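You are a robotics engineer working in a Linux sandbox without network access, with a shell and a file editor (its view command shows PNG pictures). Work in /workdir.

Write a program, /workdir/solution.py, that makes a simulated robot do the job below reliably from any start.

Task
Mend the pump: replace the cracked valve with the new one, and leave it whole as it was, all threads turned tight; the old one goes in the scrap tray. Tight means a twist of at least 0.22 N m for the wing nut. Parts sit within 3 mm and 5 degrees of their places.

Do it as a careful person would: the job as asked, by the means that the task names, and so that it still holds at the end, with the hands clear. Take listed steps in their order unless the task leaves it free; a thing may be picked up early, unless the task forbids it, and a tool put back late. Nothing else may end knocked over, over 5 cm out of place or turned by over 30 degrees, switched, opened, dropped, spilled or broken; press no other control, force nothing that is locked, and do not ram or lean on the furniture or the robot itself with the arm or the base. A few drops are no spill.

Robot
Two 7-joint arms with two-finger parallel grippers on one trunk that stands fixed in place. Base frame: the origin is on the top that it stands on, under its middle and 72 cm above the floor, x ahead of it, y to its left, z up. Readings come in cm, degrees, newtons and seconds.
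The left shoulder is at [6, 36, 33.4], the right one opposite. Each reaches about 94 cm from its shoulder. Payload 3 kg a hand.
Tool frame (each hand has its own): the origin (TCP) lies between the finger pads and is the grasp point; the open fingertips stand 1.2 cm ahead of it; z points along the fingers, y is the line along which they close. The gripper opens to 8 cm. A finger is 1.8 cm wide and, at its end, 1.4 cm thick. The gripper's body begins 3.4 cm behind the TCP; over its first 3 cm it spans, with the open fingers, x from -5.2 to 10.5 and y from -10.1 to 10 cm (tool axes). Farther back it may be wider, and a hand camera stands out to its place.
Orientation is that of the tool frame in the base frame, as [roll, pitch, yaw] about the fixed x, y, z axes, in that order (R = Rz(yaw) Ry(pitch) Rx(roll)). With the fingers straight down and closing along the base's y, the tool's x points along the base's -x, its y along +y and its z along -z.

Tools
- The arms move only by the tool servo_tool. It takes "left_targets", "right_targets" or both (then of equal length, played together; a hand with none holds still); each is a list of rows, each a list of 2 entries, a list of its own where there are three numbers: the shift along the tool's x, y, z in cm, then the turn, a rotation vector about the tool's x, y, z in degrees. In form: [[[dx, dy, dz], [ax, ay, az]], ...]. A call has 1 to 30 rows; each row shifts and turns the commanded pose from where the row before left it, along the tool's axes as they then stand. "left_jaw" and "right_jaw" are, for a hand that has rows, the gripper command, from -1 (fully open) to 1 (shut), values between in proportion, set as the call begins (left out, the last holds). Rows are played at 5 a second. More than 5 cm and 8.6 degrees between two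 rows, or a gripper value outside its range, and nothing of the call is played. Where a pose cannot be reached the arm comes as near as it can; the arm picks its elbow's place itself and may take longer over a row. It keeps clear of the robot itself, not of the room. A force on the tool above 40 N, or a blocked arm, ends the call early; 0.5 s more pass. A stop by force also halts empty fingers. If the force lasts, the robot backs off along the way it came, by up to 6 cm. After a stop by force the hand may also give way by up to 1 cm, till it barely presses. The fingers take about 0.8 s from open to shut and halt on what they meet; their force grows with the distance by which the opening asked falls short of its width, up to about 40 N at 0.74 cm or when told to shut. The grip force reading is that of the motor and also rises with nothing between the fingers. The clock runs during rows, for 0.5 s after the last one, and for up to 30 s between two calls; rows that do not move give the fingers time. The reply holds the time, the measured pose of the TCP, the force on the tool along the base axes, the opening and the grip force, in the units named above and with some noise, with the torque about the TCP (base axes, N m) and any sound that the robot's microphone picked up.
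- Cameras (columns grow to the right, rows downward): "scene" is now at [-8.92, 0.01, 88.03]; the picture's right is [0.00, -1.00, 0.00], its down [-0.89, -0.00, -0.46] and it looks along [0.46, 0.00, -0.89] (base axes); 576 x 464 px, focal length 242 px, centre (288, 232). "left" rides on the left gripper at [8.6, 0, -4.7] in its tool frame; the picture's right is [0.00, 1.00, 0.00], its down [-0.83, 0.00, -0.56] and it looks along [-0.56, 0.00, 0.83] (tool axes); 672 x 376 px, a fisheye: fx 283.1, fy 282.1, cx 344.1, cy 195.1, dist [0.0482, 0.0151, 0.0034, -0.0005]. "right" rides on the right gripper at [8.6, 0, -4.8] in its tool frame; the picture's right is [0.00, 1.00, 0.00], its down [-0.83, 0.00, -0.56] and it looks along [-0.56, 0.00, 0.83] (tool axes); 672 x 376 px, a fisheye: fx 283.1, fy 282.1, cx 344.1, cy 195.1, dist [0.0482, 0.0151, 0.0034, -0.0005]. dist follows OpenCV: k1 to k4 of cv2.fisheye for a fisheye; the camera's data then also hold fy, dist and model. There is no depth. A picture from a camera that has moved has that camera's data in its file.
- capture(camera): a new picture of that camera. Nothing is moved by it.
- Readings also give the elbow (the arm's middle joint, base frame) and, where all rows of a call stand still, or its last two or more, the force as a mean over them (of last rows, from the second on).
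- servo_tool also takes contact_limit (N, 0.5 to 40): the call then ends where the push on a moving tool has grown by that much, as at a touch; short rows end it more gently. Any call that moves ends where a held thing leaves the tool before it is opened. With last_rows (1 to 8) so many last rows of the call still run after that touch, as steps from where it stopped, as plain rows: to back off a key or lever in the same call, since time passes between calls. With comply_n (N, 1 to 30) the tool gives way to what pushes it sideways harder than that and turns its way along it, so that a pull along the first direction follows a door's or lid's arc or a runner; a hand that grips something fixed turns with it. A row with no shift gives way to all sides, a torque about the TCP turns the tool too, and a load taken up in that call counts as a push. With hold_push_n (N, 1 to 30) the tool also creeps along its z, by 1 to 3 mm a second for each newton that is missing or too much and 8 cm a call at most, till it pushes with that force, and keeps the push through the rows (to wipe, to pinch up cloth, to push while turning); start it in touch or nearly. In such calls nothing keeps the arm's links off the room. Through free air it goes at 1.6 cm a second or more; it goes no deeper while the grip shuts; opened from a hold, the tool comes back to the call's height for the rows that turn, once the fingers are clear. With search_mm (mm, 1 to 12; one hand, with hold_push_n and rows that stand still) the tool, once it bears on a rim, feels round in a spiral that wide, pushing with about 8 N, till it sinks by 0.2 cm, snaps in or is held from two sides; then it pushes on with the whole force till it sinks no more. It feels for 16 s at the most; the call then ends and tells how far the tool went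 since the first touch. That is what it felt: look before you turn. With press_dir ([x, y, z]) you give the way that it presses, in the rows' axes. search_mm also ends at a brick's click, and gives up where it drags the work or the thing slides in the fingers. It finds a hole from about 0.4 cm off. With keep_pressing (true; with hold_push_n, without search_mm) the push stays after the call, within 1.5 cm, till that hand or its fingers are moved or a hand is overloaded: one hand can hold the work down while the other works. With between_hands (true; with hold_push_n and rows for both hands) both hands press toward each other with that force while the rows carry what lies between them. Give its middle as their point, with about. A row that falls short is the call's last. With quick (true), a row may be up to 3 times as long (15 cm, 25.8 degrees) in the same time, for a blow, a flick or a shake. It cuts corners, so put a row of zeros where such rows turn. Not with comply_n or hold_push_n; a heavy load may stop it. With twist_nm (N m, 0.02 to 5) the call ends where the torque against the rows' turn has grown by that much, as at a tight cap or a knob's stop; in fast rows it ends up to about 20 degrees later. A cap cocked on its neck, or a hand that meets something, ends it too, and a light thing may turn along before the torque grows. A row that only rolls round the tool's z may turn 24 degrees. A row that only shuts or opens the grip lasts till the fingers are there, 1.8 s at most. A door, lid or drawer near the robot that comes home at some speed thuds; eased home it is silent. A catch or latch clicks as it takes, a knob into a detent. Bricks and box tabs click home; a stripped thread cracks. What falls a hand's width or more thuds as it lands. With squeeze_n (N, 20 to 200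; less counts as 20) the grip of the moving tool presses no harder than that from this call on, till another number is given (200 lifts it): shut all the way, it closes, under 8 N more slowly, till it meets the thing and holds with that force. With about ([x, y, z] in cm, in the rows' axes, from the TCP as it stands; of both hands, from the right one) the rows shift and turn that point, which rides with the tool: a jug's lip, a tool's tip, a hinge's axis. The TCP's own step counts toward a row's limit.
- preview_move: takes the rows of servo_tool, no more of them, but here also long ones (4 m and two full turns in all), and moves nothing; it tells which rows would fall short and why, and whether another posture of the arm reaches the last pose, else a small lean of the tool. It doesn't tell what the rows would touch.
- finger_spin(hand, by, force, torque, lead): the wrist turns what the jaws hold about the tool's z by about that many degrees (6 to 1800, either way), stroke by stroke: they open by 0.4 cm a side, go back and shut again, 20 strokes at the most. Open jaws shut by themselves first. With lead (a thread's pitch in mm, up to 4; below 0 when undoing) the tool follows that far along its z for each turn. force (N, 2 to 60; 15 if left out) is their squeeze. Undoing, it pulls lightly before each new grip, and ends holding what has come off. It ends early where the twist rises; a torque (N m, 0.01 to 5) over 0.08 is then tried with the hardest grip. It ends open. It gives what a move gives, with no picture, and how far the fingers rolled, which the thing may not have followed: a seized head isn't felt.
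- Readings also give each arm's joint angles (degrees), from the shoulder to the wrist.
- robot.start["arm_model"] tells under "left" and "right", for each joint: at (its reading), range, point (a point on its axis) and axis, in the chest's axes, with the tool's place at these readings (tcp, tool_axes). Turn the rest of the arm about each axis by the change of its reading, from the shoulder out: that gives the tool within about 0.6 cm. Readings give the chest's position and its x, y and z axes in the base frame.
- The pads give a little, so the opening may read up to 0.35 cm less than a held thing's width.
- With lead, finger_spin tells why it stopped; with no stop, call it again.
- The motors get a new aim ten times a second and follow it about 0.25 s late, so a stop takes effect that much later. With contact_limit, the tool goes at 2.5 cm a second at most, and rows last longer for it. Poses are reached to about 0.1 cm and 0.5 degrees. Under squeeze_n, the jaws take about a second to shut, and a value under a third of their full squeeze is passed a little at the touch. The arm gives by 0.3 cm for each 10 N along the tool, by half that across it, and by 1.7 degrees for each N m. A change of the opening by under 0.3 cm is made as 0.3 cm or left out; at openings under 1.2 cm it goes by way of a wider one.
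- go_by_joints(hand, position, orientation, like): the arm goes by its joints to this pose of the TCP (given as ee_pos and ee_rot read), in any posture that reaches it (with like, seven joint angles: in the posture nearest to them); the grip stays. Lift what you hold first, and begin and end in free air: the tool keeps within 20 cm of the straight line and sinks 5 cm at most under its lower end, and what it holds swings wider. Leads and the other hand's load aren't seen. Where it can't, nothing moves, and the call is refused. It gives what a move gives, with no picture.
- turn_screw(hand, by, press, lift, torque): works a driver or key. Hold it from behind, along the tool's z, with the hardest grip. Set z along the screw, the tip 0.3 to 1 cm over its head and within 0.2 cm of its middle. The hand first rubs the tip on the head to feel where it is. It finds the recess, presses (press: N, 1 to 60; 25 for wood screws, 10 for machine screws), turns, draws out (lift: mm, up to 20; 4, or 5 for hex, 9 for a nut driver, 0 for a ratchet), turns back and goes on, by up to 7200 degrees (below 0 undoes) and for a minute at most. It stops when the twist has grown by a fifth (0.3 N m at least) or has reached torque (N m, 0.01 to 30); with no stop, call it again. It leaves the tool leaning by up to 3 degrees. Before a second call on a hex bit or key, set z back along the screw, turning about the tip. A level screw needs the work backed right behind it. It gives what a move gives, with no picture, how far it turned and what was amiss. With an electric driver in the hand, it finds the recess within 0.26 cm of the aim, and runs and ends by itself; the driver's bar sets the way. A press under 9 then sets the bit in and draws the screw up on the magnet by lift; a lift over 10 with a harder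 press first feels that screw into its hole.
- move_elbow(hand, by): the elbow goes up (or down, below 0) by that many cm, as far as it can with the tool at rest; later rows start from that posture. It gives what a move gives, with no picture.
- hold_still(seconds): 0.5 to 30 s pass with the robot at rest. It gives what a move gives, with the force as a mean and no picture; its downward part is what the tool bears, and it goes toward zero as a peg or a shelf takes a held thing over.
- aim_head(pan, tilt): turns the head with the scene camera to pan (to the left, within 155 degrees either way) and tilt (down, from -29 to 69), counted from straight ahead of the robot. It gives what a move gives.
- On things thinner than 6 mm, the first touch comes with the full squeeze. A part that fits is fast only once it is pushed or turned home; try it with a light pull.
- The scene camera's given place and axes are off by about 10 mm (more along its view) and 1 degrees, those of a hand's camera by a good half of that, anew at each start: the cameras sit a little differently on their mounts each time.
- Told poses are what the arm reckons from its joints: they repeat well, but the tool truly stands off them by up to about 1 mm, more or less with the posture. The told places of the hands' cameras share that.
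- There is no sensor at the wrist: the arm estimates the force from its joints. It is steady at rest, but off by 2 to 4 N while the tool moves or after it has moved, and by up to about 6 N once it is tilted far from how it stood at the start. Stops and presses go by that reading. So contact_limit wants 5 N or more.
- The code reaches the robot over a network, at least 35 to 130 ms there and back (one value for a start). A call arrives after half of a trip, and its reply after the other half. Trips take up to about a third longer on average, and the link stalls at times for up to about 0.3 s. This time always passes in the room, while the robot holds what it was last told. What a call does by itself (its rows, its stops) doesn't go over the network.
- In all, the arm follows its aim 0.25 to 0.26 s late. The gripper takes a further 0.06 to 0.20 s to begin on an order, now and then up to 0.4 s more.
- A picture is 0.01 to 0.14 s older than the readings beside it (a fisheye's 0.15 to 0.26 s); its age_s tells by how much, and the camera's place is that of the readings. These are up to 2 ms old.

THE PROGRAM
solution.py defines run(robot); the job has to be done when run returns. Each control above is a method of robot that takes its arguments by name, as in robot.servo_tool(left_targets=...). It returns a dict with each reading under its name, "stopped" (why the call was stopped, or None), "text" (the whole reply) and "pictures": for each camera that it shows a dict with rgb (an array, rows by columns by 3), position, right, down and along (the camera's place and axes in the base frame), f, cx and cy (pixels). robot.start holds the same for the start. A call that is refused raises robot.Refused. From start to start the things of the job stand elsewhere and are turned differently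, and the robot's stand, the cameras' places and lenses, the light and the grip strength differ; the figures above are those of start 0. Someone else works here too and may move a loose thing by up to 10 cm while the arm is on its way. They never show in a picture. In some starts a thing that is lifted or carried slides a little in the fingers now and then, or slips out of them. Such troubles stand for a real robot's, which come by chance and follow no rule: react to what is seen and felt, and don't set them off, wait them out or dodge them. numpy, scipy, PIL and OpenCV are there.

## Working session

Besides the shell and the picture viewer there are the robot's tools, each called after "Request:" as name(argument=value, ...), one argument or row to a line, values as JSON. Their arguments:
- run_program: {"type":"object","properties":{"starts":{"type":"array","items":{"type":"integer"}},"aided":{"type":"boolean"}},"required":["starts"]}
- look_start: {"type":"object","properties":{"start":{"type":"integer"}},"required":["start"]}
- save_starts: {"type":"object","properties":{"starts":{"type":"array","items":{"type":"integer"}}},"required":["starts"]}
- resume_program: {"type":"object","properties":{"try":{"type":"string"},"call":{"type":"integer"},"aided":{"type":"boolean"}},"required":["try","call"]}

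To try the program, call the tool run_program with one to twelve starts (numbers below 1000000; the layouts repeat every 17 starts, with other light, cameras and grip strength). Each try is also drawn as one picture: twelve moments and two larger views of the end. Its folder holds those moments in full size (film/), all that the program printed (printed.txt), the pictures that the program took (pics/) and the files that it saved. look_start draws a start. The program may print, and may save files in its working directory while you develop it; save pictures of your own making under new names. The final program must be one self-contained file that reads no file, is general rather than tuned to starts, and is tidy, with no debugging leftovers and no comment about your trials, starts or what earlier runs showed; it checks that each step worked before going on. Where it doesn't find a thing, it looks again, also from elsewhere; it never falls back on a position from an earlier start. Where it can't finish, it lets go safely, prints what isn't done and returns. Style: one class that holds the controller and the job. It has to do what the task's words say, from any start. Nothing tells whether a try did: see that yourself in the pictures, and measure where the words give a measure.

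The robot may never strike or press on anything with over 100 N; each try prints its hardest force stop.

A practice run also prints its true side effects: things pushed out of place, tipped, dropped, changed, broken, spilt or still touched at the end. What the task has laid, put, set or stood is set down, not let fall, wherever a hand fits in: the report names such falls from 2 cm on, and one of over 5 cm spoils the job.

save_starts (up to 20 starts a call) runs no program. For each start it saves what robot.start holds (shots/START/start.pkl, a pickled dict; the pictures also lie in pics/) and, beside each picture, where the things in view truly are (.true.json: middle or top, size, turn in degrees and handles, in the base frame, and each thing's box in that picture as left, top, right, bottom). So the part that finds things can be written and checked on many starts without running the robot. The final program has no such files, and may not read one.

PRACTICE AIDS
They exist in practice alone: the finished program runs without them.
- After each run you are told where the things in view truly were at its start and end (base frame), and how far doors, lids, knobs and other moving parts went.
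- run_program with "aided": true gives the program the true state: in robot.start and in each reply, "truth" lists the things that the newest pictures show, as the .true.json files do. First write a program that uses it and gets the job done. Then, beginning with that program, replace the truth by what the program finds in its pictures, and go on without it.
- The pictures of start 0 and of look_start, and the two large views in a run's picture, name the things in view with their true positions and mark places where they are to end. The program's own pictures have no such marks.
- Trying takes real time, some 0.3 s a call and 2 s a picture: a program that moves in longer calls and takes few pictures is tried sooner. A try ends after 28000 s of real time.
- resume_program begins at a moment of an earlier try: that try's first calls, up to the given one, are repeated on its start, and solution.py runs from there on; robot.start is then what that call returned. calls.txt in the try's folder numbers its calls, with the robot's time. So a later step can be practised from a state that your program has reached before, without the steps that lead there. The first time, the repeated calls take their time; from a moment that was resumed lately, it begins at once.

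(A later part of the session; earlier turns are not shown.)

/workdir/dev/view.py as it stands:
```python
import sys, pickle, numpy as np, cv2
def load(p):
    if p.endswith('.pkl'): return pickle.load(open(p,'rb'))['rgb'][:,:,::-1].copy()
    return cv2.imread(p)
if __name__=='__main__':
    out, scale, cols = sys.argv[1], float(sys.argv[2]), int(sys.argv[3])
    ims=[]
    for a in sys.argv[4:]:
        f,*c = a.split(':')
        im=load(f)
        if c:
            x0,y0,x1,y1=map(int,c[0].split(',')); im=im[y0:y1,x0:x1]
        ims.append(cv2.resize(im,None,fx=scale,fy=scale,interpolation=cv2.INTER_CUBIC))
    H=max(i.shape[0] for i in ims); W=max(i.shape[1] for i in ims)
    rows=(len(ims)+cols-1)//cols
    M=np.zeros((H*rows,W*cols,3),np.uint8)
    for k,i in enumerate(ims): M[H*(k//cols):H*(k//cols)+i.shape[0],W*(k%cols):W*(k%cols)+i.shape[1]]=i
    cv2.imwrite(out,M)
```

View /tmp/a.png

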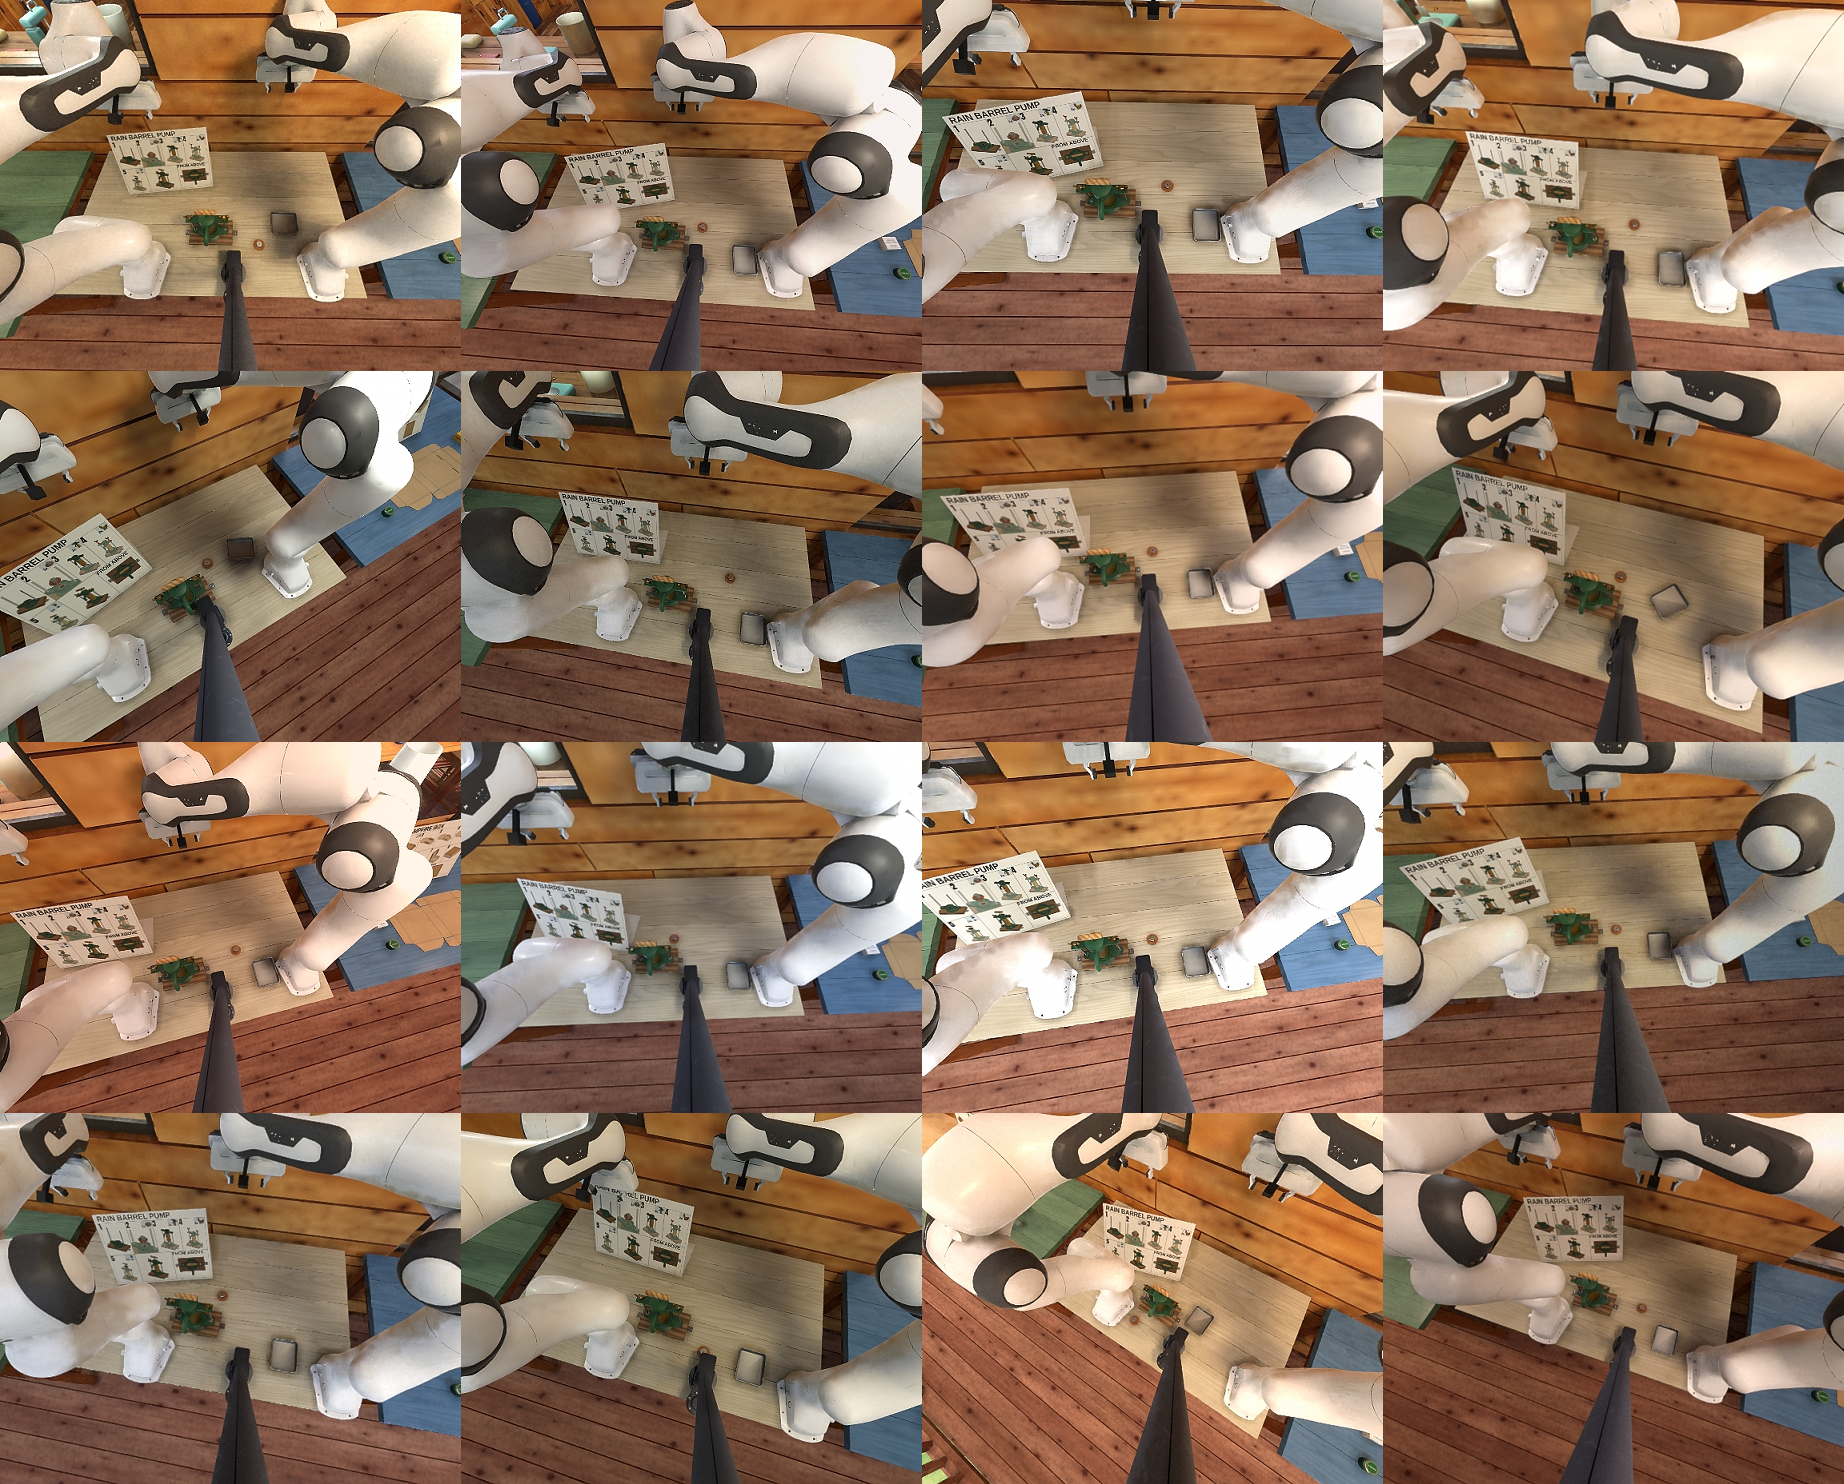

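```bash
cd /workdir; ls runs/004_start0/*.pkl runs/003_start0/*.pkl runs/005_start0/*.pkl runs/008_start4/*.pkl runs/009_start0/*.pkl| xargs -n1 basename | tr '\n' ' '; R=runs/004_start0; python3 dev/view.py /tmp/a.png 1 2 $R/p{0,1,2,3,4,5,6,7,8}.pkl runs/003_start0/top0.pkl
```

```text
leaf0.pkl leaf1.pkl scene.pkl top0.pkl top1.pkl top2.pkl top3.pkl p0.pkl p1.pkl p2_26.pkl p2_28.pkl p2_31.pkl p2_34.pkl p2_37.pkl p2_40.pkl p3.pkl p4.pkl p5.pkl p6.pkl p7.pkl p8.pkl h-45.pkl h-90.pkl h0.pkl h135.pkl h180.pkl h45.pkl h90.pkl hfront.pkl hfront2.pkl hl-45.pkl hl-90.pkl hl0.pkl hl135.pkl hl180.pkl hl45.pkl hl90.pkl hlfront.pkl hlfront2.pkl c0.pkl c1.pkl c2.pkl c3.pkl c4.pkl scene0.pkl b0.pkl n0a.pkl n0b0.pkl n0b1.pkl n0b2.pkl n0c.pkl n0d.pkl n1a.pkl n1b0.pkl n1b1.pkl n1b2.pkl n1c.pkl n1d.pkl set0.pkl set1.pkl Traceback (most recent call last):
  File "/workdir/dev/view.py", line 10, in <module>
    im=load(f)
  File "/workdir/dev/view.py", line 3, in load
    if p.endswith('.pkl'): return pickle.load(open(p,'rb'))['rgb'][:,:,::-1].copy()
                                              ~~~~^^^^^^^^
FileNotFoundError: [Errno 2] No such file or directory: 'runs/004_start0/p2.pkl'
```

View /tmp/a.png

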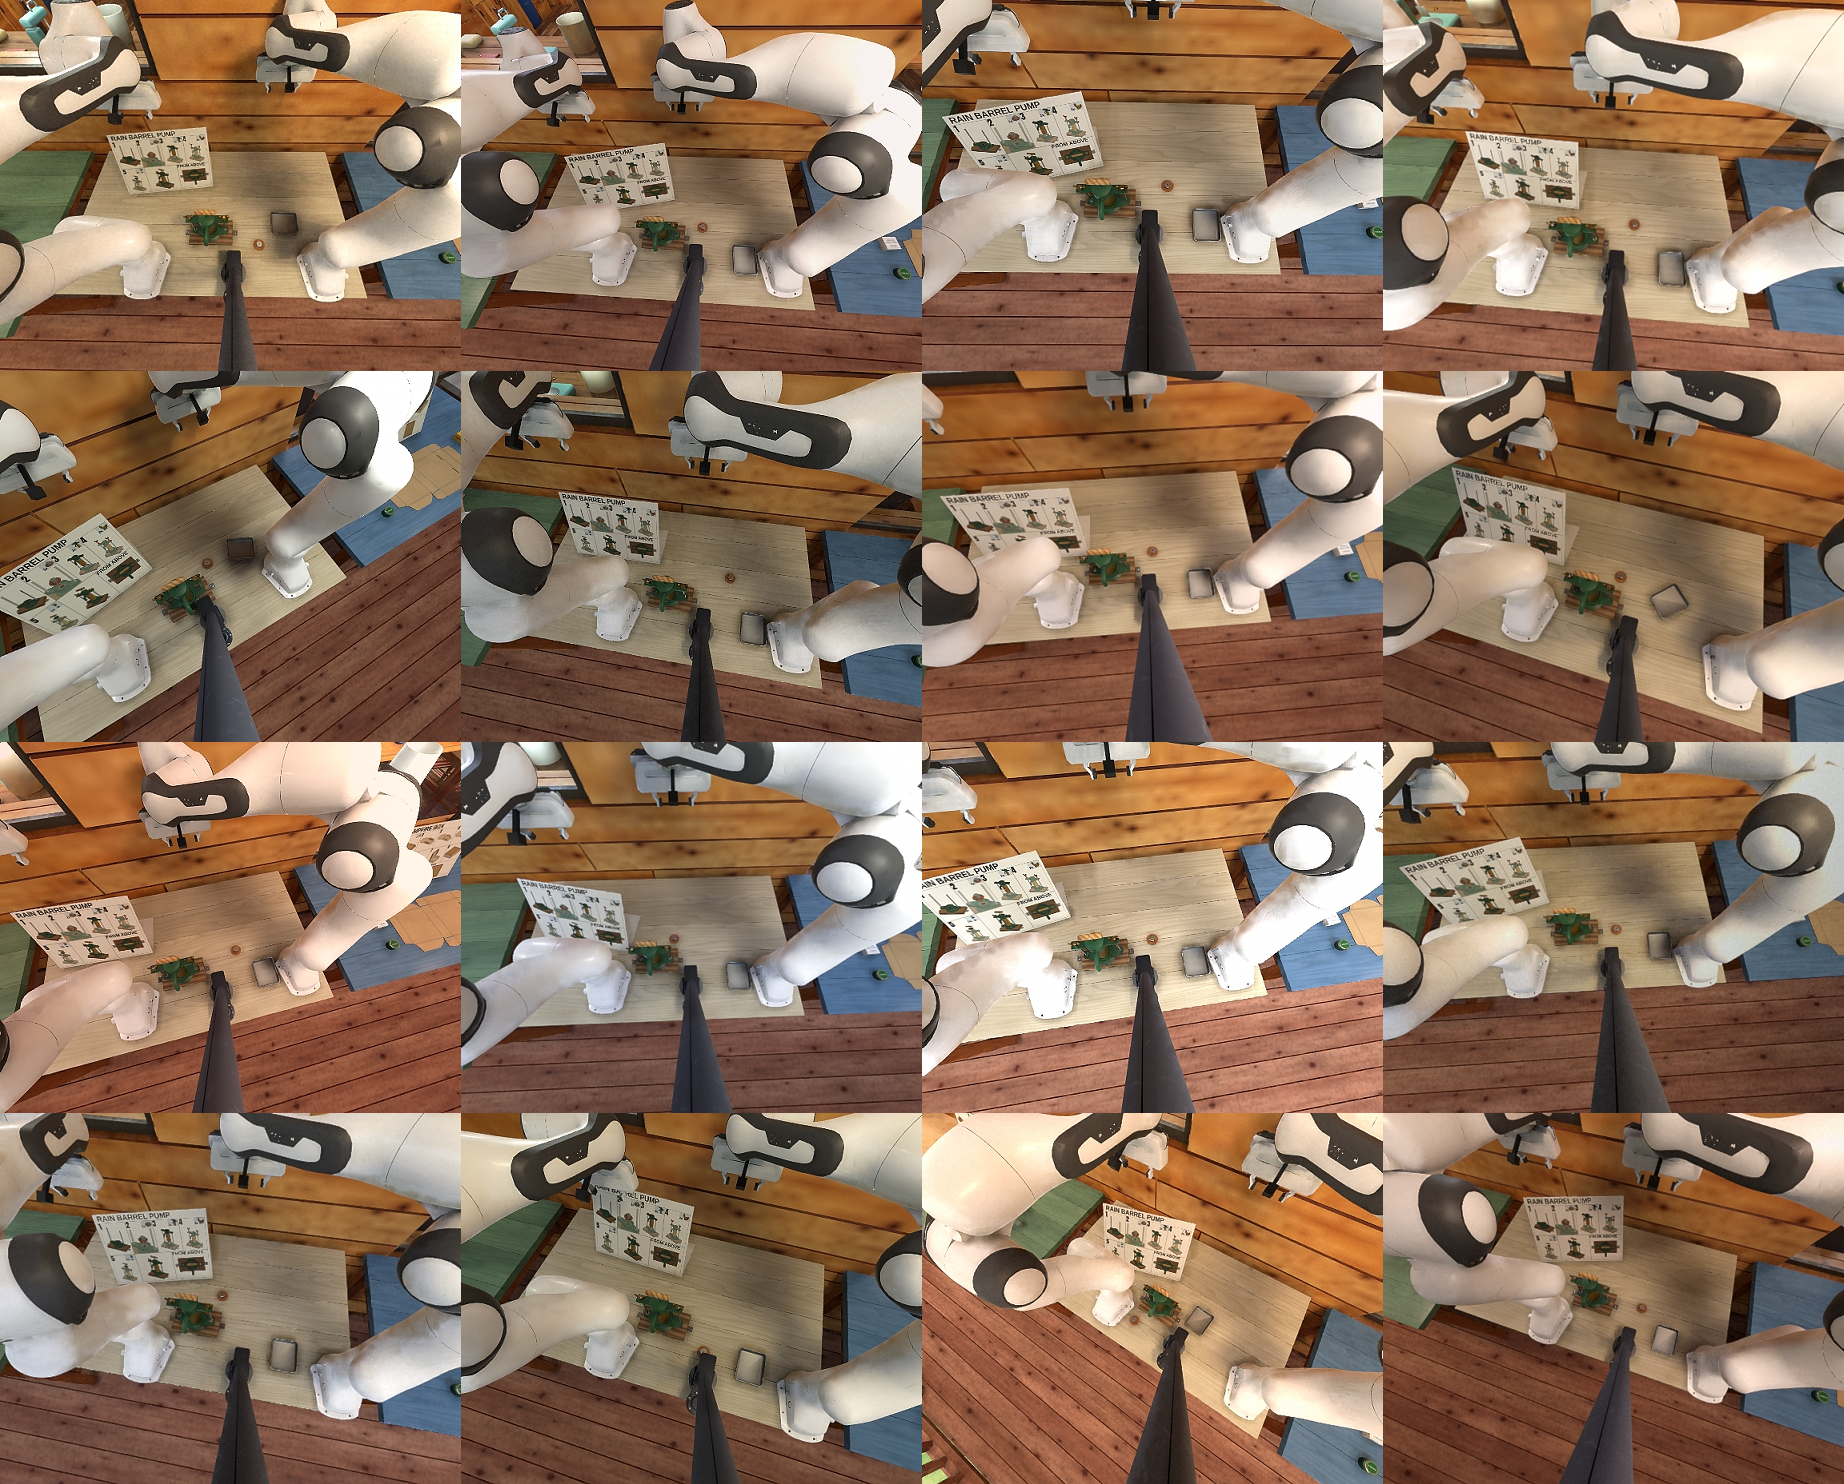

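```bash
cd /workdir; R=runs/004_start0; python3 dev/view.py /tmp/d.png 0.9 2 $R/p{0,1,3,4,5,6,7,8}.pkl runs/003_start0/top{0,2}.pkl
```

```text
(no output)
```

View /tmp/d.png

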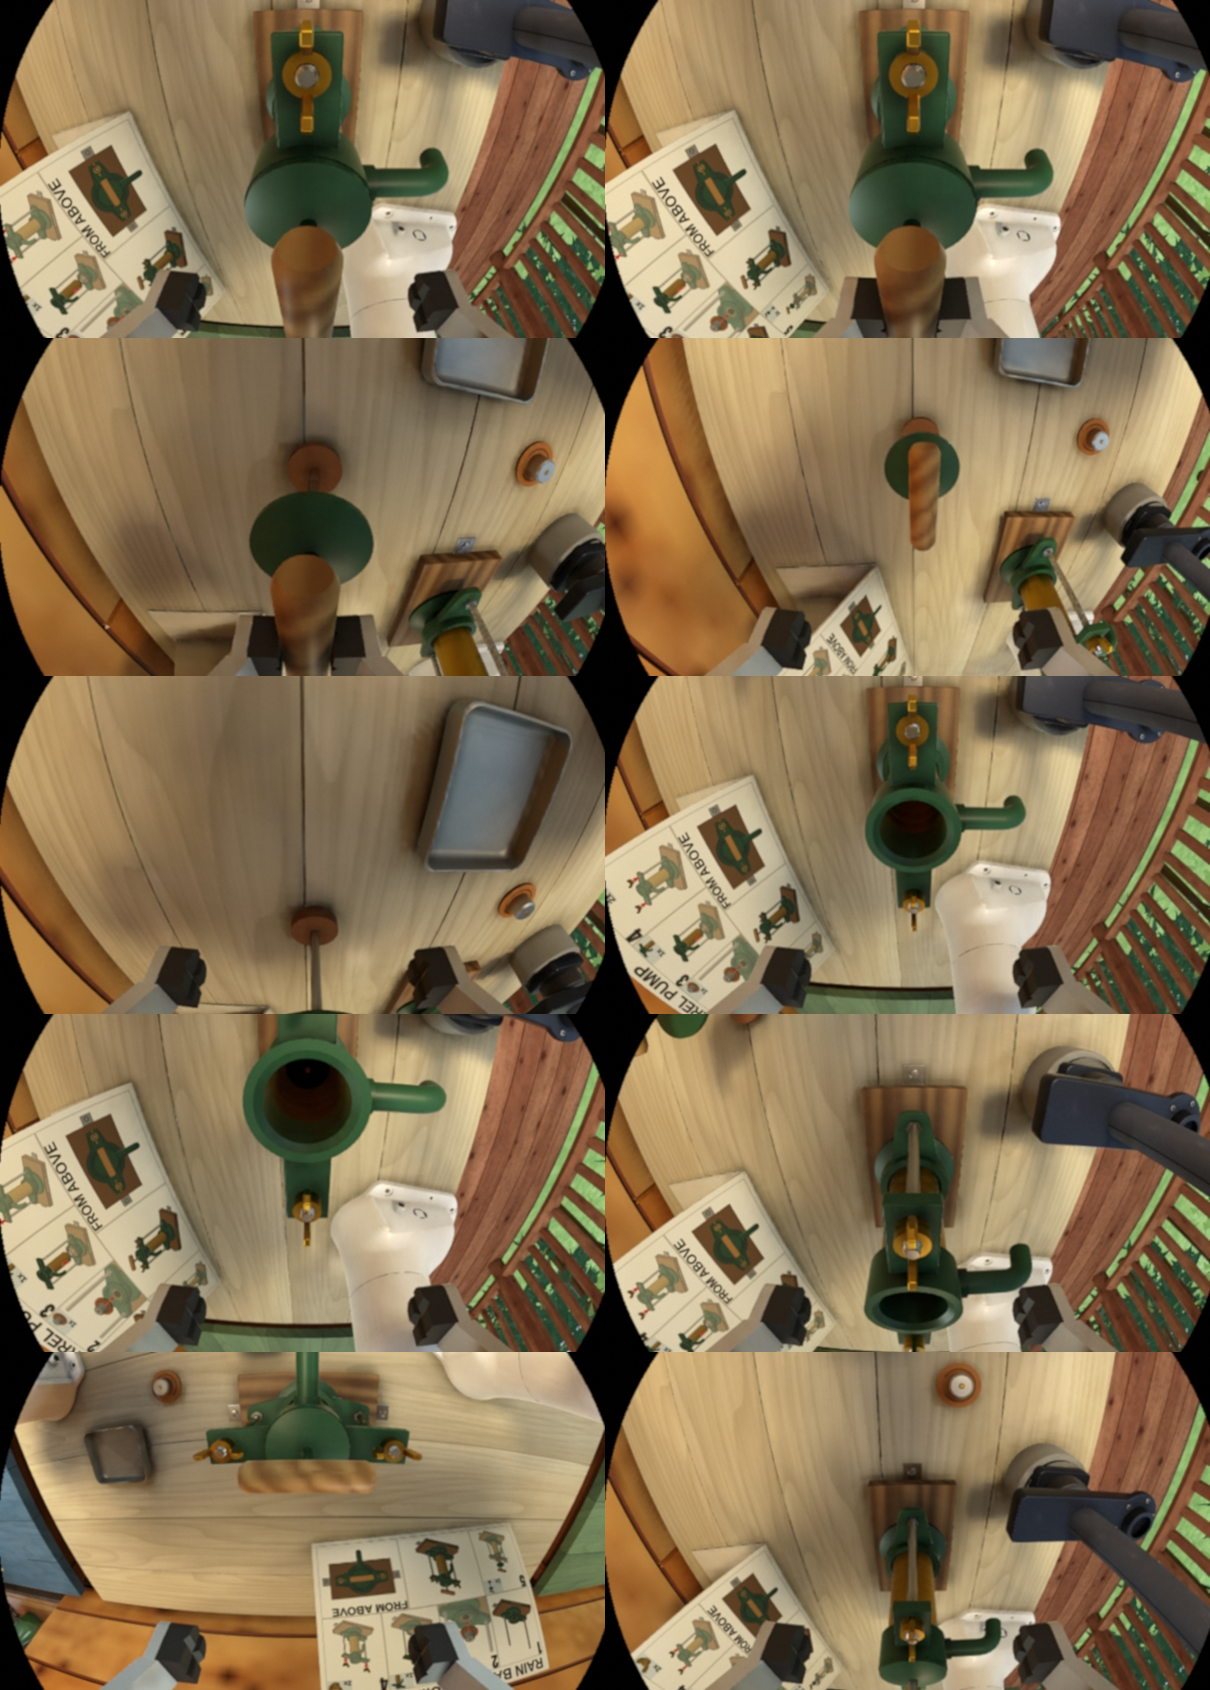

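```bash
cd /workdir
cat > dev/vis.py <<'E'
import numpy as np, cv2, pickle
from scipy.spatial import ConvexHull
from scipy.spatial.transform import Rotation as Rot
np.set_printoptions(precision=2, suppress=True, linewidth=200)
def L(p): return pickle.load(open(p,'rb'))
def pose(p=(0,0,0), rv=(0,0,0)):
    T=np.eye(4); T[:3,:3]=Rot.from_rotvec(np.radians(rv)).as_matrix(); T[:3,3]=p; return T
def mk(p,R):
    T=np.eye(4); T[:3,:3]=R; T[:3,3]=p; return T
def move(T,P): return P@T[:3,:3].T+T[:3,3]
def ring(r,z,x=0,y=0,n=40):
    a=np.arange(n)*2*np.pi/n; r=r*(1+np.pi**2/(3*n*n))
    return np.c_[x+r*np.cos(a),y+r*np.sin(a),np.full(n,z)]
def drum(r,z0,z1,x=0,y=0,top=None,n=40): return np.r_[ring(r,z0,x,y,n),ring(r if top is None else top,z1,x,y,n)]
def block(xs,ys,zs): return np.array([[x,y,z] for x in xs for y in ys for z in zs],float)
def solid(V):
    h=ConvexHull(V); E=[]
    for f,(s,nb) in enumerate(zip(h.simplices,h.neighbors)):
        for k in range(3):
            if nb[k]>f and h.equations[f,:3]@h.equations[nb[k],:3]<0.99995: E.append((s[(k+1)%3],s[(k+2)%3],f,nb[k]))
    E=np.array(E)
    return dict(V=V,e=E[:,:2],f1=h.equations[E[:,2]],f2=h.equations[E[:,3]],planes=np.unique(h.equations.round(5),axis=0))
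def proj(pic,c):
    r=np.hypot(c[...,0],c[...,1])+1e-9
    if 'dist' not in pic: return np.stack([pic['cx']+pic['f']*c[...,0]/c[...,2],pic['cy']+pic['f']*c[...,1]/c[...,2]],-1)
    th=np.arctan2(r,c[...,2]); k=pic['dist']; t2=th*th
    d=th*(1+t2*(k[0]+t2*(k[1]+t2*(k[2]+t2*k[3]))))/r
    return np.stack([pic['cx']+pic['f']*c[...,0]*d,pic['cy']+pic['fy']*c[...,1]*d],-1)
def told(pic): return mk(pic['position'],np.column_stack([pic['right'],pic['down'],pic['along']]))
def edge_samples(s,eye,spacing):
    """edge index, t"""
    e=np.r_[eye,1]; a=s['f1']@e>0; b=s['f2']@e>0
    crease=(s['f1'][:,:3]*s['f2'][:,:3]).sum(1)<0.85
    idx=np.flatnonzero((a!=b)|(a&b&crease))
    A,B=s['V'][s['e'][idx,0]],s['V'][s['e'][idx,1]]
    ua,ub=A-eye,B-eye
    ln=np.linalg.norm(ua/np.linalg.norm(ua,axis=1)[:,None]-ub/np.linalg.norm(ub,axis=1)[:,None],axis=1)/spacing
    cum=np.r_[0,np.cumsum(ln)]; u=np.arange(0.5,cum[-1]); k=np.searchsorted(cum,u)-1
    return idx[k],(u-cum[k])/ln[k],(a!=b)[idx[k]]
def hidden(s,eye,P,shrink=0.01):
    n,d=s['planes'][:,:3],s['planes'][:,3]+shrink
    f0=n@eye+d; f1=P@n.T+d
    with np.errstate(divide='ignore',invalid='ignore'): t=f0/(f0-f1)
    tin=np.where(f1<f0,t,-np.inf).max(1); tout=np.where(f1>=f0,t,np.inf).min(1)
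    return (np.maximum(tin,0)<np.minimum(tout,1))
def measure(img,uv,nrm,reach):
    s=np.arange(-reach-1.5,reach+1.6,0.5); tg=np.c_[-nrm[:,1],nrm[:,0]]
    prof=0
    for o in (-1.2,0,1.2):
        xy=(uv[:,None]+o*tg[:,None]+s[None,:,None]*nrm[:,None]).astype(np.float32)
        prof=prof+cv2.remap(img,xy[...,0],xy[...,1],cv2.INTER_CUBIC,borderMode=cv2.BORDER_REPLICATE)/3
    g=np.linalg.norm(prof[:,4:]-prof[:,:-4],axis=2); s=s[2:-2]
    rel=g/(np.linalg.norm(prof[:,4:]+prof[:,:-4],axis=2)/2+30)
    peak=(g[:,1:-1]>=g[:,:-2])&(g[:,1:-1]>g[:,2:])
    sc=np.where(peak,np.minimum(rel[:,1:-1],0.3)*np.exp(-0.5*(s[1:-1]/(0.6*reach))**2),0)
    k=sc.argmax(1)+1; i=np.arange(len(k))
    a,b,c=g[i,k-1],g[i,k],g[i,k+1]
    off=s[k]+0.25*np.clip((a-c)/np.minimum(a-2*b+c,-1e-6),-1,1)
    return off,np.where(sc.max(1)>0,rel[i,k],0)
E
cat > dev/geo.py <<'E'
import sys; sys.path.insert(0,'/workdir/dev')
from vis import *
G=dict(bx=9.0,by=4.6,bz=1.5,fr=4.0,fz=2.0,ez0=4.2,ez=5.0,er=3.3,etr=1.3,sr=3.3,sz=6.0,si=2.65,rx=6.4,rr=0.35,tr=0.4,tz0=18.0,tz=20.3,br0=1.05,br1=1.45,
 tub=2.3,hr=3.05,hz0=15.9,hz=19.9,mr=2.4,yx=7.9,yy=1.4,yz0=17.9,yz=18.9,hole=0.6,spr=0.65,spz=17.5,spy=7.5,
 pr=2.0,pz=11.0,cr=3.0,cz0=19.9,cz=20.3,hal=3.6,har=0.85,haz=25.15,
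 vr=2.5,vz=0.4,kr=1.25,kz=2.0, nr=0.8,nz=1.0,nh=0.4,w0=0.6,w1=1.2,w2=1.9,wz0=0.3,wz1=1.9,wz2=2.4,wt=0.15,w3=1.3,wz3=1.0,
 px=0.88,pz0=-0.9,pz1=1.2,pt=1.1)
def ears(g): return np.r_[drum(g['er'],g['ez0'],g['ez']),drum(g['etr'],g['ez0'],g['ez'],x=g['rx']),drum(g['etr'],g['ez0'],g['ez'],x=-g['rx'])]
def spot(r,z,x=0,y=0): return drum(r,z-0.03,z+0.002,x,y)
MODELS=dict(
 base=lambda g:[block((-g['bx'],g['bx']),(-g['by'],g['by']),(0,g['bz'])),drum(g['fr'],g['bz'],g['fz']),drum(g['sr'],g['ez'],g['sz']),spot(g['si'],g['sz'])]+
   [drum(g['rr'],g['ez'],g['tz0'],x=s*g['rx']) for s in(1,-1)]+[drum(g['tr'],g['tz0'],g['tz'],x=s*g['rx']) for s in(1,-1)]+[drum(2.6,g['fz'],g['ez'])]+[block((-7.7,7.7),(-1.4,1.4),(4.2,5.0))],
 barrel=lambda g:[drum(g['tub'],5.4,g['hz0']),drum(g['hr'],g['hz0'],g['hz']),spot(g['mr'],g['hz']),block((-g['yx'],g['yx']),(-g['yy'],g['yy']),(g['yz0'],g['yz']))]+
   [spot(g['hole'],g['yz'],x=s*g['rx']) for s in(1,-1)]+[drum(g['spr'],2.5,g['spy'],y=g['spz'])[:,[0,2,1]]],
 plunger=lambda g:[drum(g['pr'],9.9,g['pz']),drum(0.3,g['pz'],25),drum(g['cr'],g['cz0'],g['cz']),drum(g['har'],-g['hal'],g['hal'],x=g['haz'])[:,[2,1,0]]],
 valve=lambda g:[drum(g['vr'],0,g['vz']),drum(g['kr'],g['vz'],g['kz'])],
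 nut=lambda g:[drum(g['nr'],0,g['nz']),spot(g['nh'],g['nz'])]+[np.array([[s*x,y,z] for x,z in((g['w0'],g['wz0']),(g['w2'],g['wz1']),(g['w2']-0.1,g['wz2']),(g['w1'],g['wz2']),(g['w0'],g['wz3'])) for y in(-g['wt'],g['wt'])]) for s in(1,-1)],
)
def at(x,y,z=0,yaw=90): return pose((x,y,z),(0,0,yaw))
P=at(17,10)
R4,R10,R3='runs/004_start0/','runs/010_start0/','runs/003_start0/'
nuts=[('nut',at(17,3.6,18.9)),('nut',at(17,16.4,18.9))]
VIEWS={}
for n in('top0','top1','top2','top3'): VIEWS[R3+n]=[('base',P),('barrel',P),('plunger',P)]+nuts+[('valve',at(11.8,-11.1))]
for n in('p0',): VIEWS[R4+n]=[('base',P),('barrel',P),('plunger',P)]+nuts
for n in('p6','p7','p8'): VIEWS[R4+n]=[('base',P),('barrel',P)]+nuts
for n in('b0','b1','b2'): VIEWS[R10+n]=[('base',P),('barrel',P),('valve',at(11.8,-11.1))]
for n in('s0','s1','s2','s3'): VIEWS[R10+n]=[('base',P),('valve',at(17,10,5))]
for n in('s7','s8'): VIEWS[R10+n]=[('base',P)]
for n in('set0','set0a','nside0','nside1'): VIEWS[R10+n]=[('nut',at(32,-2))]
VIEWS[R10+'set1']=[('nut',at(32,-2)),('nut',at(32.7,6.4))]
VIEWS[R10+'s6']=[('valve',at(28.1,-9.9)),('valve',at(11.8,-11.1)),('nut',at(32,-2))]
VIEWS[R10+'b6']=[('barrel',at(48,0,-5.4,89)),('valve',at(11.8,-11.1)),('nut',at(32,-2))]
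def samples(pic,C,items,g,spacing=4):
    S={n:[solid(v) for v in MODELS[n](g)] for n in set(n for n,_ in items)}
    out=[]
    for ii,(n,T) in enumerate(items):
        eye=move(np.linalg.inv(T),C[:3,3])
        for k,s in enumerate(S[n]):
            e,t,sil=edge_samples(s,eye,spacing/pic['f'])
            if not len(e): continue
            A,B=s['V'][s['e'][e,0]],s['V'][s['e'][e,1]]; X=A+(B-A)*t[:,None]; W=move(T,X); ok=np.ones(len(X),bool)
            for n2,T2 in items:
                Ti=np.linalg.inv(T2)
                for s2 in S[n2]:
                    if s2 is s and T2 is T: continue
                    ok&=~hidden(s2,move(Ti,C[:3,3]),move(Ti,W))
            c=move(np.linalg.inv(C),W); uv=proj(pic,c); h,w=pic['rgb'].shape[:2]
            ok&=(uv[:,0]>4)&(uv[:,0]<w-5)&(uv[:,1]>4)&(uv[:,1]<h-5)&(c[:,2]>0.5*np.linalg.norm(c,axis=1))
            d=(B-A)/np.linalg.norm(B-A,axis=1)[:,None]
            tg=proj(pic,move(np.linalg.inv(C)@T,X+0.01*d))-uv; tg/=np.linalg.norm(tg,axis=1)[:,None]+1e-12
            if ok.any(): out.append(dict(item=ii,k=k,e=s['e'][e][ok],t=t[ok],uv=uv[ok],n=np.c_[tg[:,1],-tg[:,0]][ok],sil=sil[ok],X=X[ok]))
    return out
def draw(pic,S,sc=2):
    im=cv2.resize(pic['rgb'][:,:,::-1],None,fx=sc,fy=sc,interpolation=cv2.INTER_CUBIC)
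    for s in S:
        for u in s['uv']: cv2.circle(im,tuple(np.round(((u+0.5)*sc-0.5)*16).astype(int)),12,(255,0,255),-1,cv2.LINE_AA,4)
    return im
if __name__=='__main__':
    ims=[]
    for v in sys.argv[1:]:
        k=[x for x in VIEWS if x.endswith('/'+v)][0]; pic=L(k+'.pkl')
        print({a:b for a,b in pic.items() if a not in('rgb','truth')})
        ims.append(draw(pic,samples(pic,told(pic),VIEWS[k],G),1.4))
    cv2.imwrite('/tmp/a.png',np.vstack([np.hstack(ims[i:i+2]) for i in range(0,len(ims),2)]))
E
python3 dev/geo.py b1 b2 s2 s7 p0 nside0 2>&1 | head -12
```

```text
{'position': array([22.72,  3.64, 28.72]), 'right': array([-0.74, -0.67,  0.01]), 'down': array([-0.55,  0.62,  0.56]), 'along': array([-0.38,  0.41, -0.83]), 'f': 283.1, 'cx': 344.1, 'cy': 195.1, 'fy': 282.1, 'dist': array([ 0.05,  0.02,  0.  , -0.  ]), 'model': 'fisheye', 'age_s': 0.166, 'tool': (array([16.96,  9.98, 23.94]), array([[ 0.67, -0.74, -0.  ],
       [-0.74, -0.67, -0.01],
       [ 0.  ,  0.01, -1.  ]]))}
{'position': array([22.72,  3.6 , 23.04]), 'right': array([-0.74, -0.67,  0.  ]), 'down': array([-0.55,  0.61,  0.57]), 'along': array([-0.38,  0.42, -0.82]), 'f': 283.1, 'cx': 344.1, 'cy': 195.1, 'fy': 282.1, 'dist': array([ 0.05,  0.02,  0.  , -0.  ]), 'model': 'fisheye', 'age_s': 0.187, 'tool': (array([16.97, 10.02, 18.28]), array([[ 0.67, -0.74, -0.  ],
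       [-0.74, -0.67,  0.  ],
       [-0.  ,  0.  , -1.  ]]))}
{'position': array([22.21,  3.27, 18.77]), 'right': array([-0.79, -0.62, -0.01]), 'down': array([-0.51,  0.65,  0.56]), 'along': array([-0.34,  0.45, -0.83]), 'f': 283.1, 'cx': 344.1, 'cy': 195.1, 'fy': 282.1, 'dist': array([ 0.05,  0.02,  0.  , -0.  ]), 'model': 'fisheye', 'age_s': 0.189, 'tool': (array([17.01, 10.09, 14.02]), array([[ 0.62, -0.79,  0.  ],
       [-0.79, -0.62,  0.  ],
       [ 0.  , -0.  , -1.  ]]))}
{'position': array([22.14,  3.24, 32.7 ]), 'right': array([-0.79, -0.62,  0.  ]), 'down': array([-0.51,  0.65,  0.57]), 'along': array([-0.35,  0.44, -0.82]), 'f': 283.1, 'cx': 344.1, 'cy': 195.1, 'fy': 282.1, 'dist': array([ 0.05,  0.02,  0.  , -0.  ]), 'model': 'fisheye', 'age_s': 0.172, 'tool': (array([16.87, 10.05, 27.97]), array([[ 0.62, -0.79, -0.  ],
       [-0.79, -0.62, -0.  ],
       [-0.  ,  0.  , -1.  ]]))}
```

View /tmp/a.png

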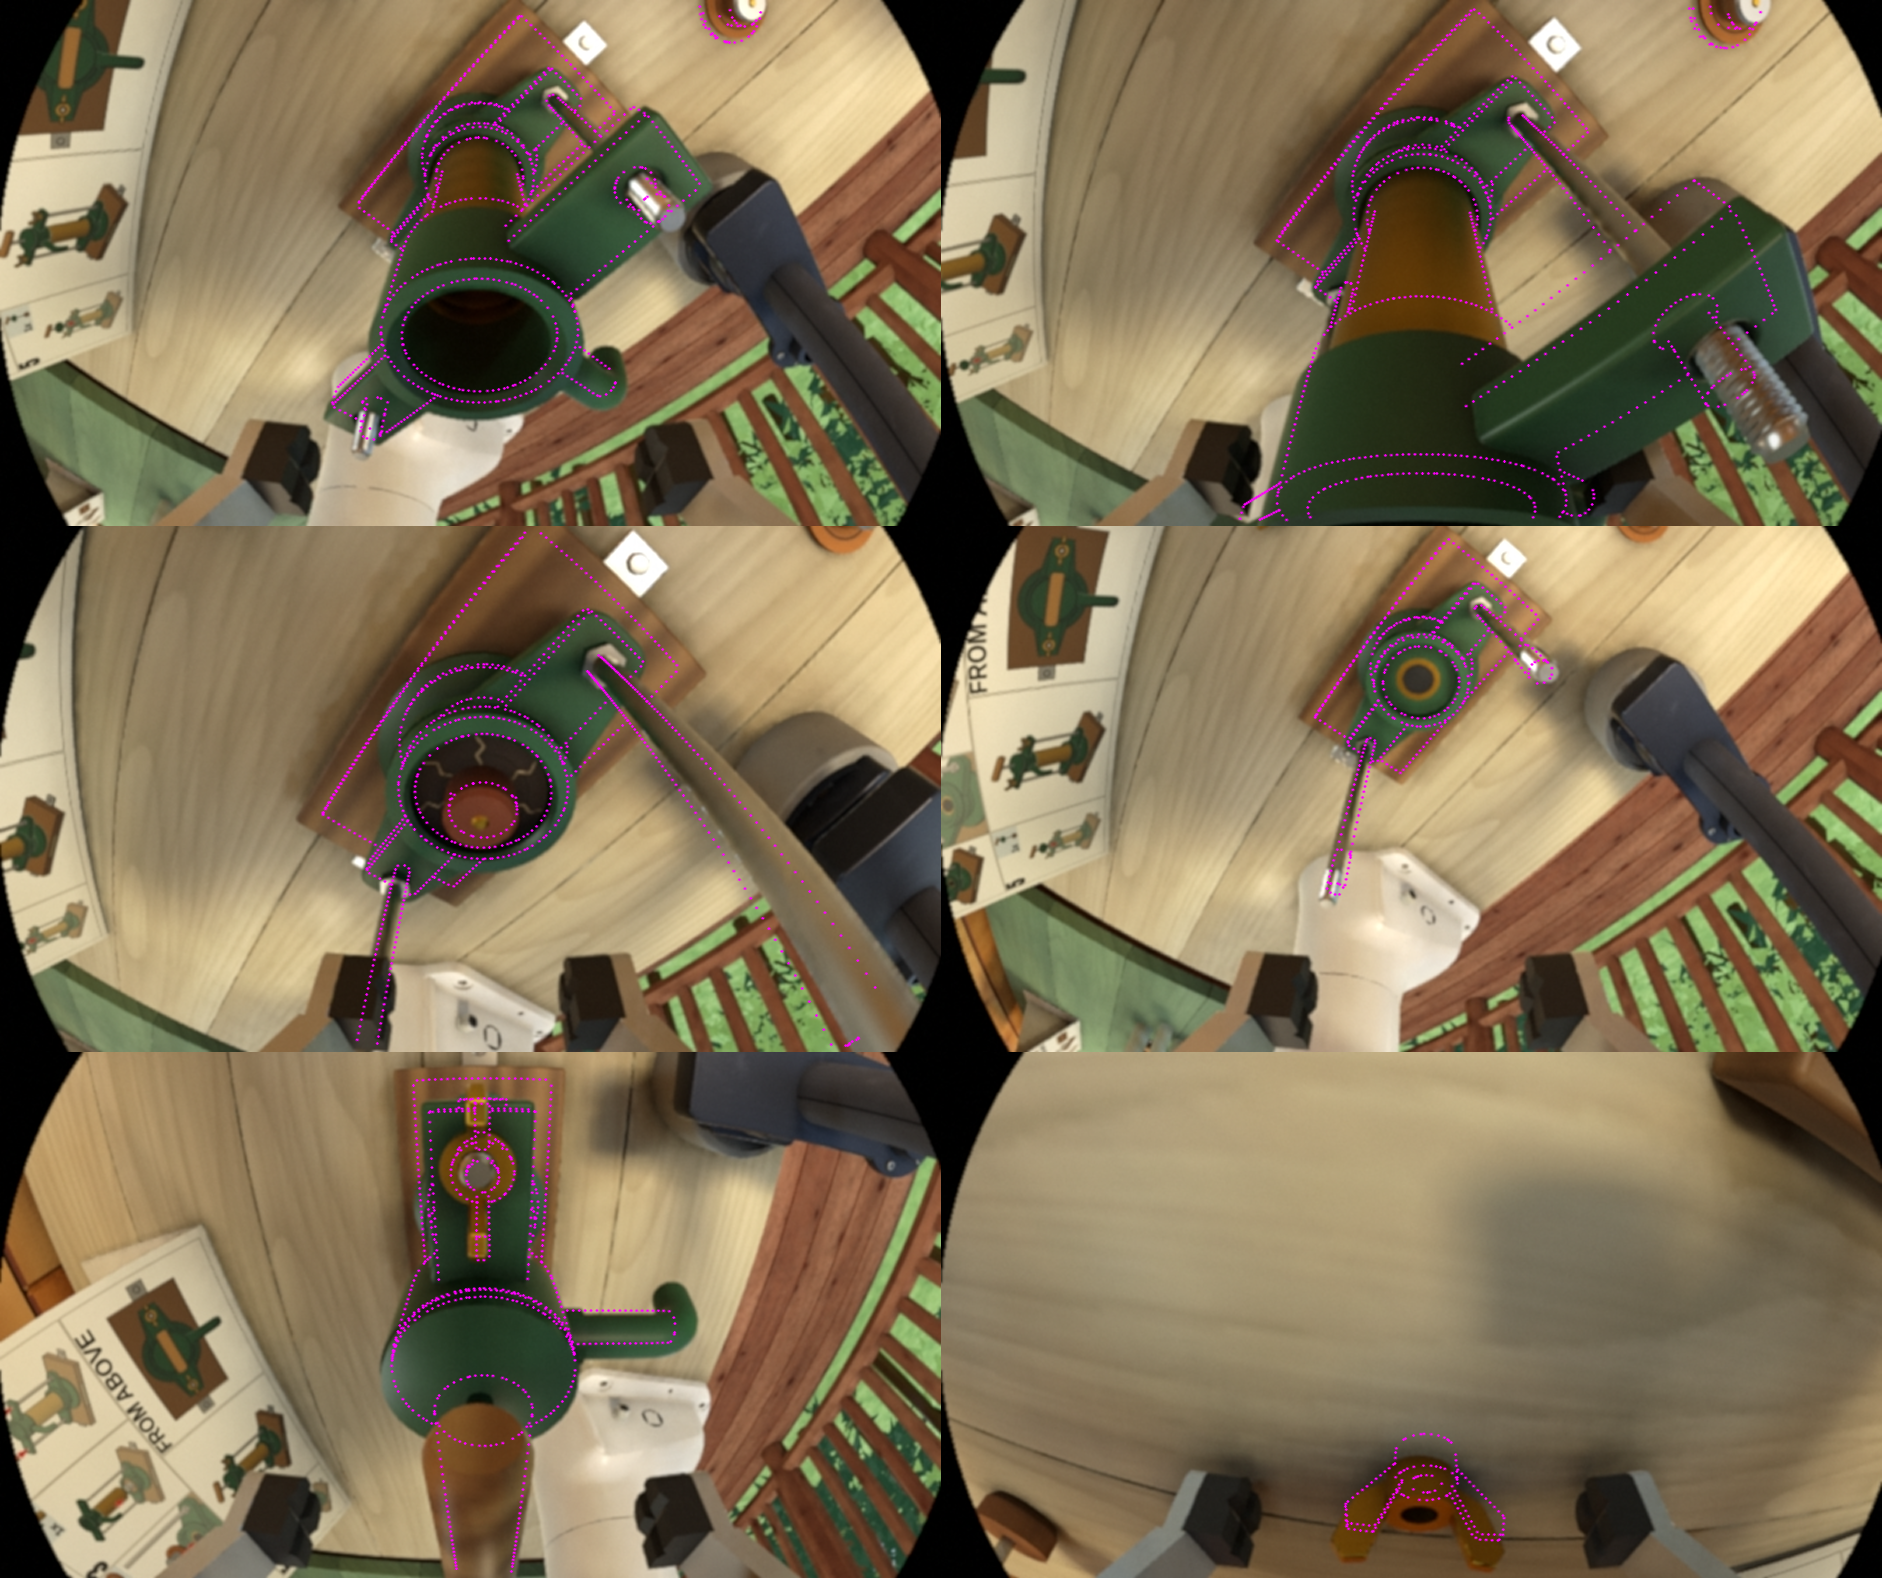

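```bash
cd /workdir; cat > dev/bundle.py <<'E'
import sys; sys.path.insert(0,'/workdir/dev')
from geo import *
import json,os
pics={k:L(k+'.pkl') for k in VIEWS}
for p in pics.values(): p['img']=cv2.GaussianBlur(p['rgb'].astype(np.float32),(0,0),0.6)
keys=list(G); g=dict(G); g.update(bx=9.5,by=5.4,fr=4.3); he=np.array([0,-0.45,0.3,0,0,0.]); per={k:np.zeros(6) for k in VIEWS}
if os.path.exists('/tmp/b.pkl') and 'new' not in sys.argv:
    g0,he,per0=L('/tmp/b.pkl'); g.update({k:v for k,v in g0.items() if k in G}); per.update({k:v for k,v in per0.items() if k in VIEWS})
for a in sys.argv[1:]:
    if '=' in a: k,v=a.split('='); g[k]=float(v)
FIX=['yz','rx','hz']
def cam(k,he,pp): return told(pics[k])@pose(he[:3],he[3:])@pose(pp[:3],pp[3:])
def step(reach,geo,sig_per):
    global he
    N=6+len(keys)+6*len(VIEWS); H=np.zeros((N,N)); b=np.zeros(N); rs=[]
    V0={n:MODELS[n](g) for n in MODELS}; dV={}
    for j,key in enumerate(keys):
        g2=dict(g); g2[key]+=1e-3
        for n in MODELS:
            for k,(v,v2) in enumerate(zip(V0[n],MODELS[n](g2))):
                if np.abs(v-v2).max()>0: dV.setdefault((n,k),[]).append((j,v2-v))
    for vi,(vk,items) in enumerate(VIEWS.items()):
        pic=pics[vk]; C=cam(vk,he,per[vk]); Ci=np.linalg.inv(C)
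        for s in samples(pic,C,items,g):
            n,T=items[s['item']]; off,w=measure(pic['img'],s['uv'],s['n'],reach)
            c=move(Ci@T,s['X']); J=np.zeros((len(c),N))
            D=np.stack([((proj(pic,c+1e-4*e)-s['uv'])*s['n']).sum(1)/1e-4 for e in np.eye(3)],1)
            Jc=np.c_[-D,-np.radians(np.cross(c,D))]
            J[:,:6]=Jc; J[:,6+len(keys)+6*vi:][:,:6]=Jc
            for j,d in dV.get((n,s['k']),[]):
                dx=d[s['e'][:,0]]*(1-s['t'][:,None])+d[s['e'][:,1]]*s['t'][:,None]
                J[:,6+j]=((dx@(Ci@T)[:3,:3].T)*D).sum(1)/1e-3
            sc=max(0.6,reach/3); w=np.clip((w-0.03)/0.15,0,1)/(1+(off/sc)**2)**2/sc**2/3
            H+=J.T@(J*w[:,None]); b+=J.T@(w*off); rs+=list(off[w>0.02/sc**2])
    pr=np.r_[[1/0.6**2]*6,[1e8 if (k in FIX or not geo) else 1/0.15**2 for k in keys],np.tile([1/sig_per**2]*3+[1/(2*sig_per)**2]*3,len(VIEWS))]
    x0=np.r_[he,np.zeros(len(keys)),np.concatenate([per[k] for k in VIEWS])]
    dx=np.linalg.solve(H+np.diag(pr),b-pr*x0); sd=np.sqrt(np.diag(np.linalg.inv(H+np.diag(pr))))
    he=he+dx[:6]
    for j,k in enumerate(keys): g[k]+=dx[6+j]
    for vi,k in enumerate(VIEWS): per[k]=per[k]+dx[6+len(keys)+6*vi:][:6]
    print(reach,he,len(rs),np.median(np.abs(rs)).round(2)); return sd
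sched=[(14,0,.01)]*4+[(10,1,.02)]*4+[(6,1,.03)]*4 if 'new' in sys.argv else []
for a in sched+[(5,1,.04)]*3+[(3,1,.04)]*5: sd=step(*a)
pickle.dump((g,he,per),open('/tmp/b.pkl','wb'))
print(' '.join(f'{k}={g[k]:.2f}'+('?' if sd[6+j]>0.03 else '') for j,k in enumerate(keys)))
print('per-view rms',np.std([per[k] for k in VIEWS],axis=0))
ims=[]
for v in [a for a in sys.argv[1:] if '=' not in a and a!='new']:
    k=[x for x in VIEWS if x.endswith('/'+v)][0]; im=draw(pics[k],samples(pics[k],cam(k,he,per[k]),VIEWS[k],g),1.8)
    ims.append(im[:,250:1100])
cv2.imwrite('/tmp/a.png',np.vstack([np.hstack(ims[i:i+2]) for i in range(0,len(ims),2)]))
E
time python3 dev/bundle.py new b1 b2 s2 p0 | tail -8
```

```text
5 [ 0.08 -0.29  1.01  0.03  0.2   0.14] 11354 0.42
3 [ 0.08 -0.29  1.01  0.03  0.2   0.14] 10449 0.37
3 [ 0.08 -0.28  1.    0.03  0.2   0.14] 10419 0.35
3 [ 0.08 -0.28  1.    0.04  0.2   0.14] 10412 0.35
3 [ 0.08 -0.28  1.    0.04  0.2   0.14] 10383 0.35
3 [ 0.08 -0.28  1.    0.04  0.2   0.15] 10353 0.34
bx=9.45 by=5.46 bz=1.74 fr=4.57 fz=2.30 ez0=4.20? ez=4.98 er=3.30? etr=1.30? sr=3.46 sz=5.84 si=2.62 rx=6.40 rr=0.39 tr=0.40 tz0=17.70? tz=20.33 br0=1.05? br1=1.45? tub=2.50 hr=3.08 hz0=16.41 hz=19.90 mr=2.36 yx=7.85 yy=1.35 yz0=17.98 yz=18.90 hole=0.50 spr=0.81 spz=17.61 spy=7.39? pr=2.00? pz=11.00? cr=2.99 cz0=20.29 cz=20.29 hal=3.33? har=0.90 haz=25.06 vr=2.50 vz=0.40 kr=1.30 kz=1.91 nr=0.85 nz=1.10 nh=0.40 w0=0.73? w1=1.12 w2=1.79 wz0=-0.08? wz1=1.87? wz2=2.30 wt=0.20 w3=1.30? wz3=1.07? px=0.88? pz0=-0.90? pz1=1.20? pt=1.10?
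per-view rms [0.02 0.01 0.01 0.02 0.02 0.02]
real	0m18.075s
user	0m34.602s
sys	0m0.120s
```

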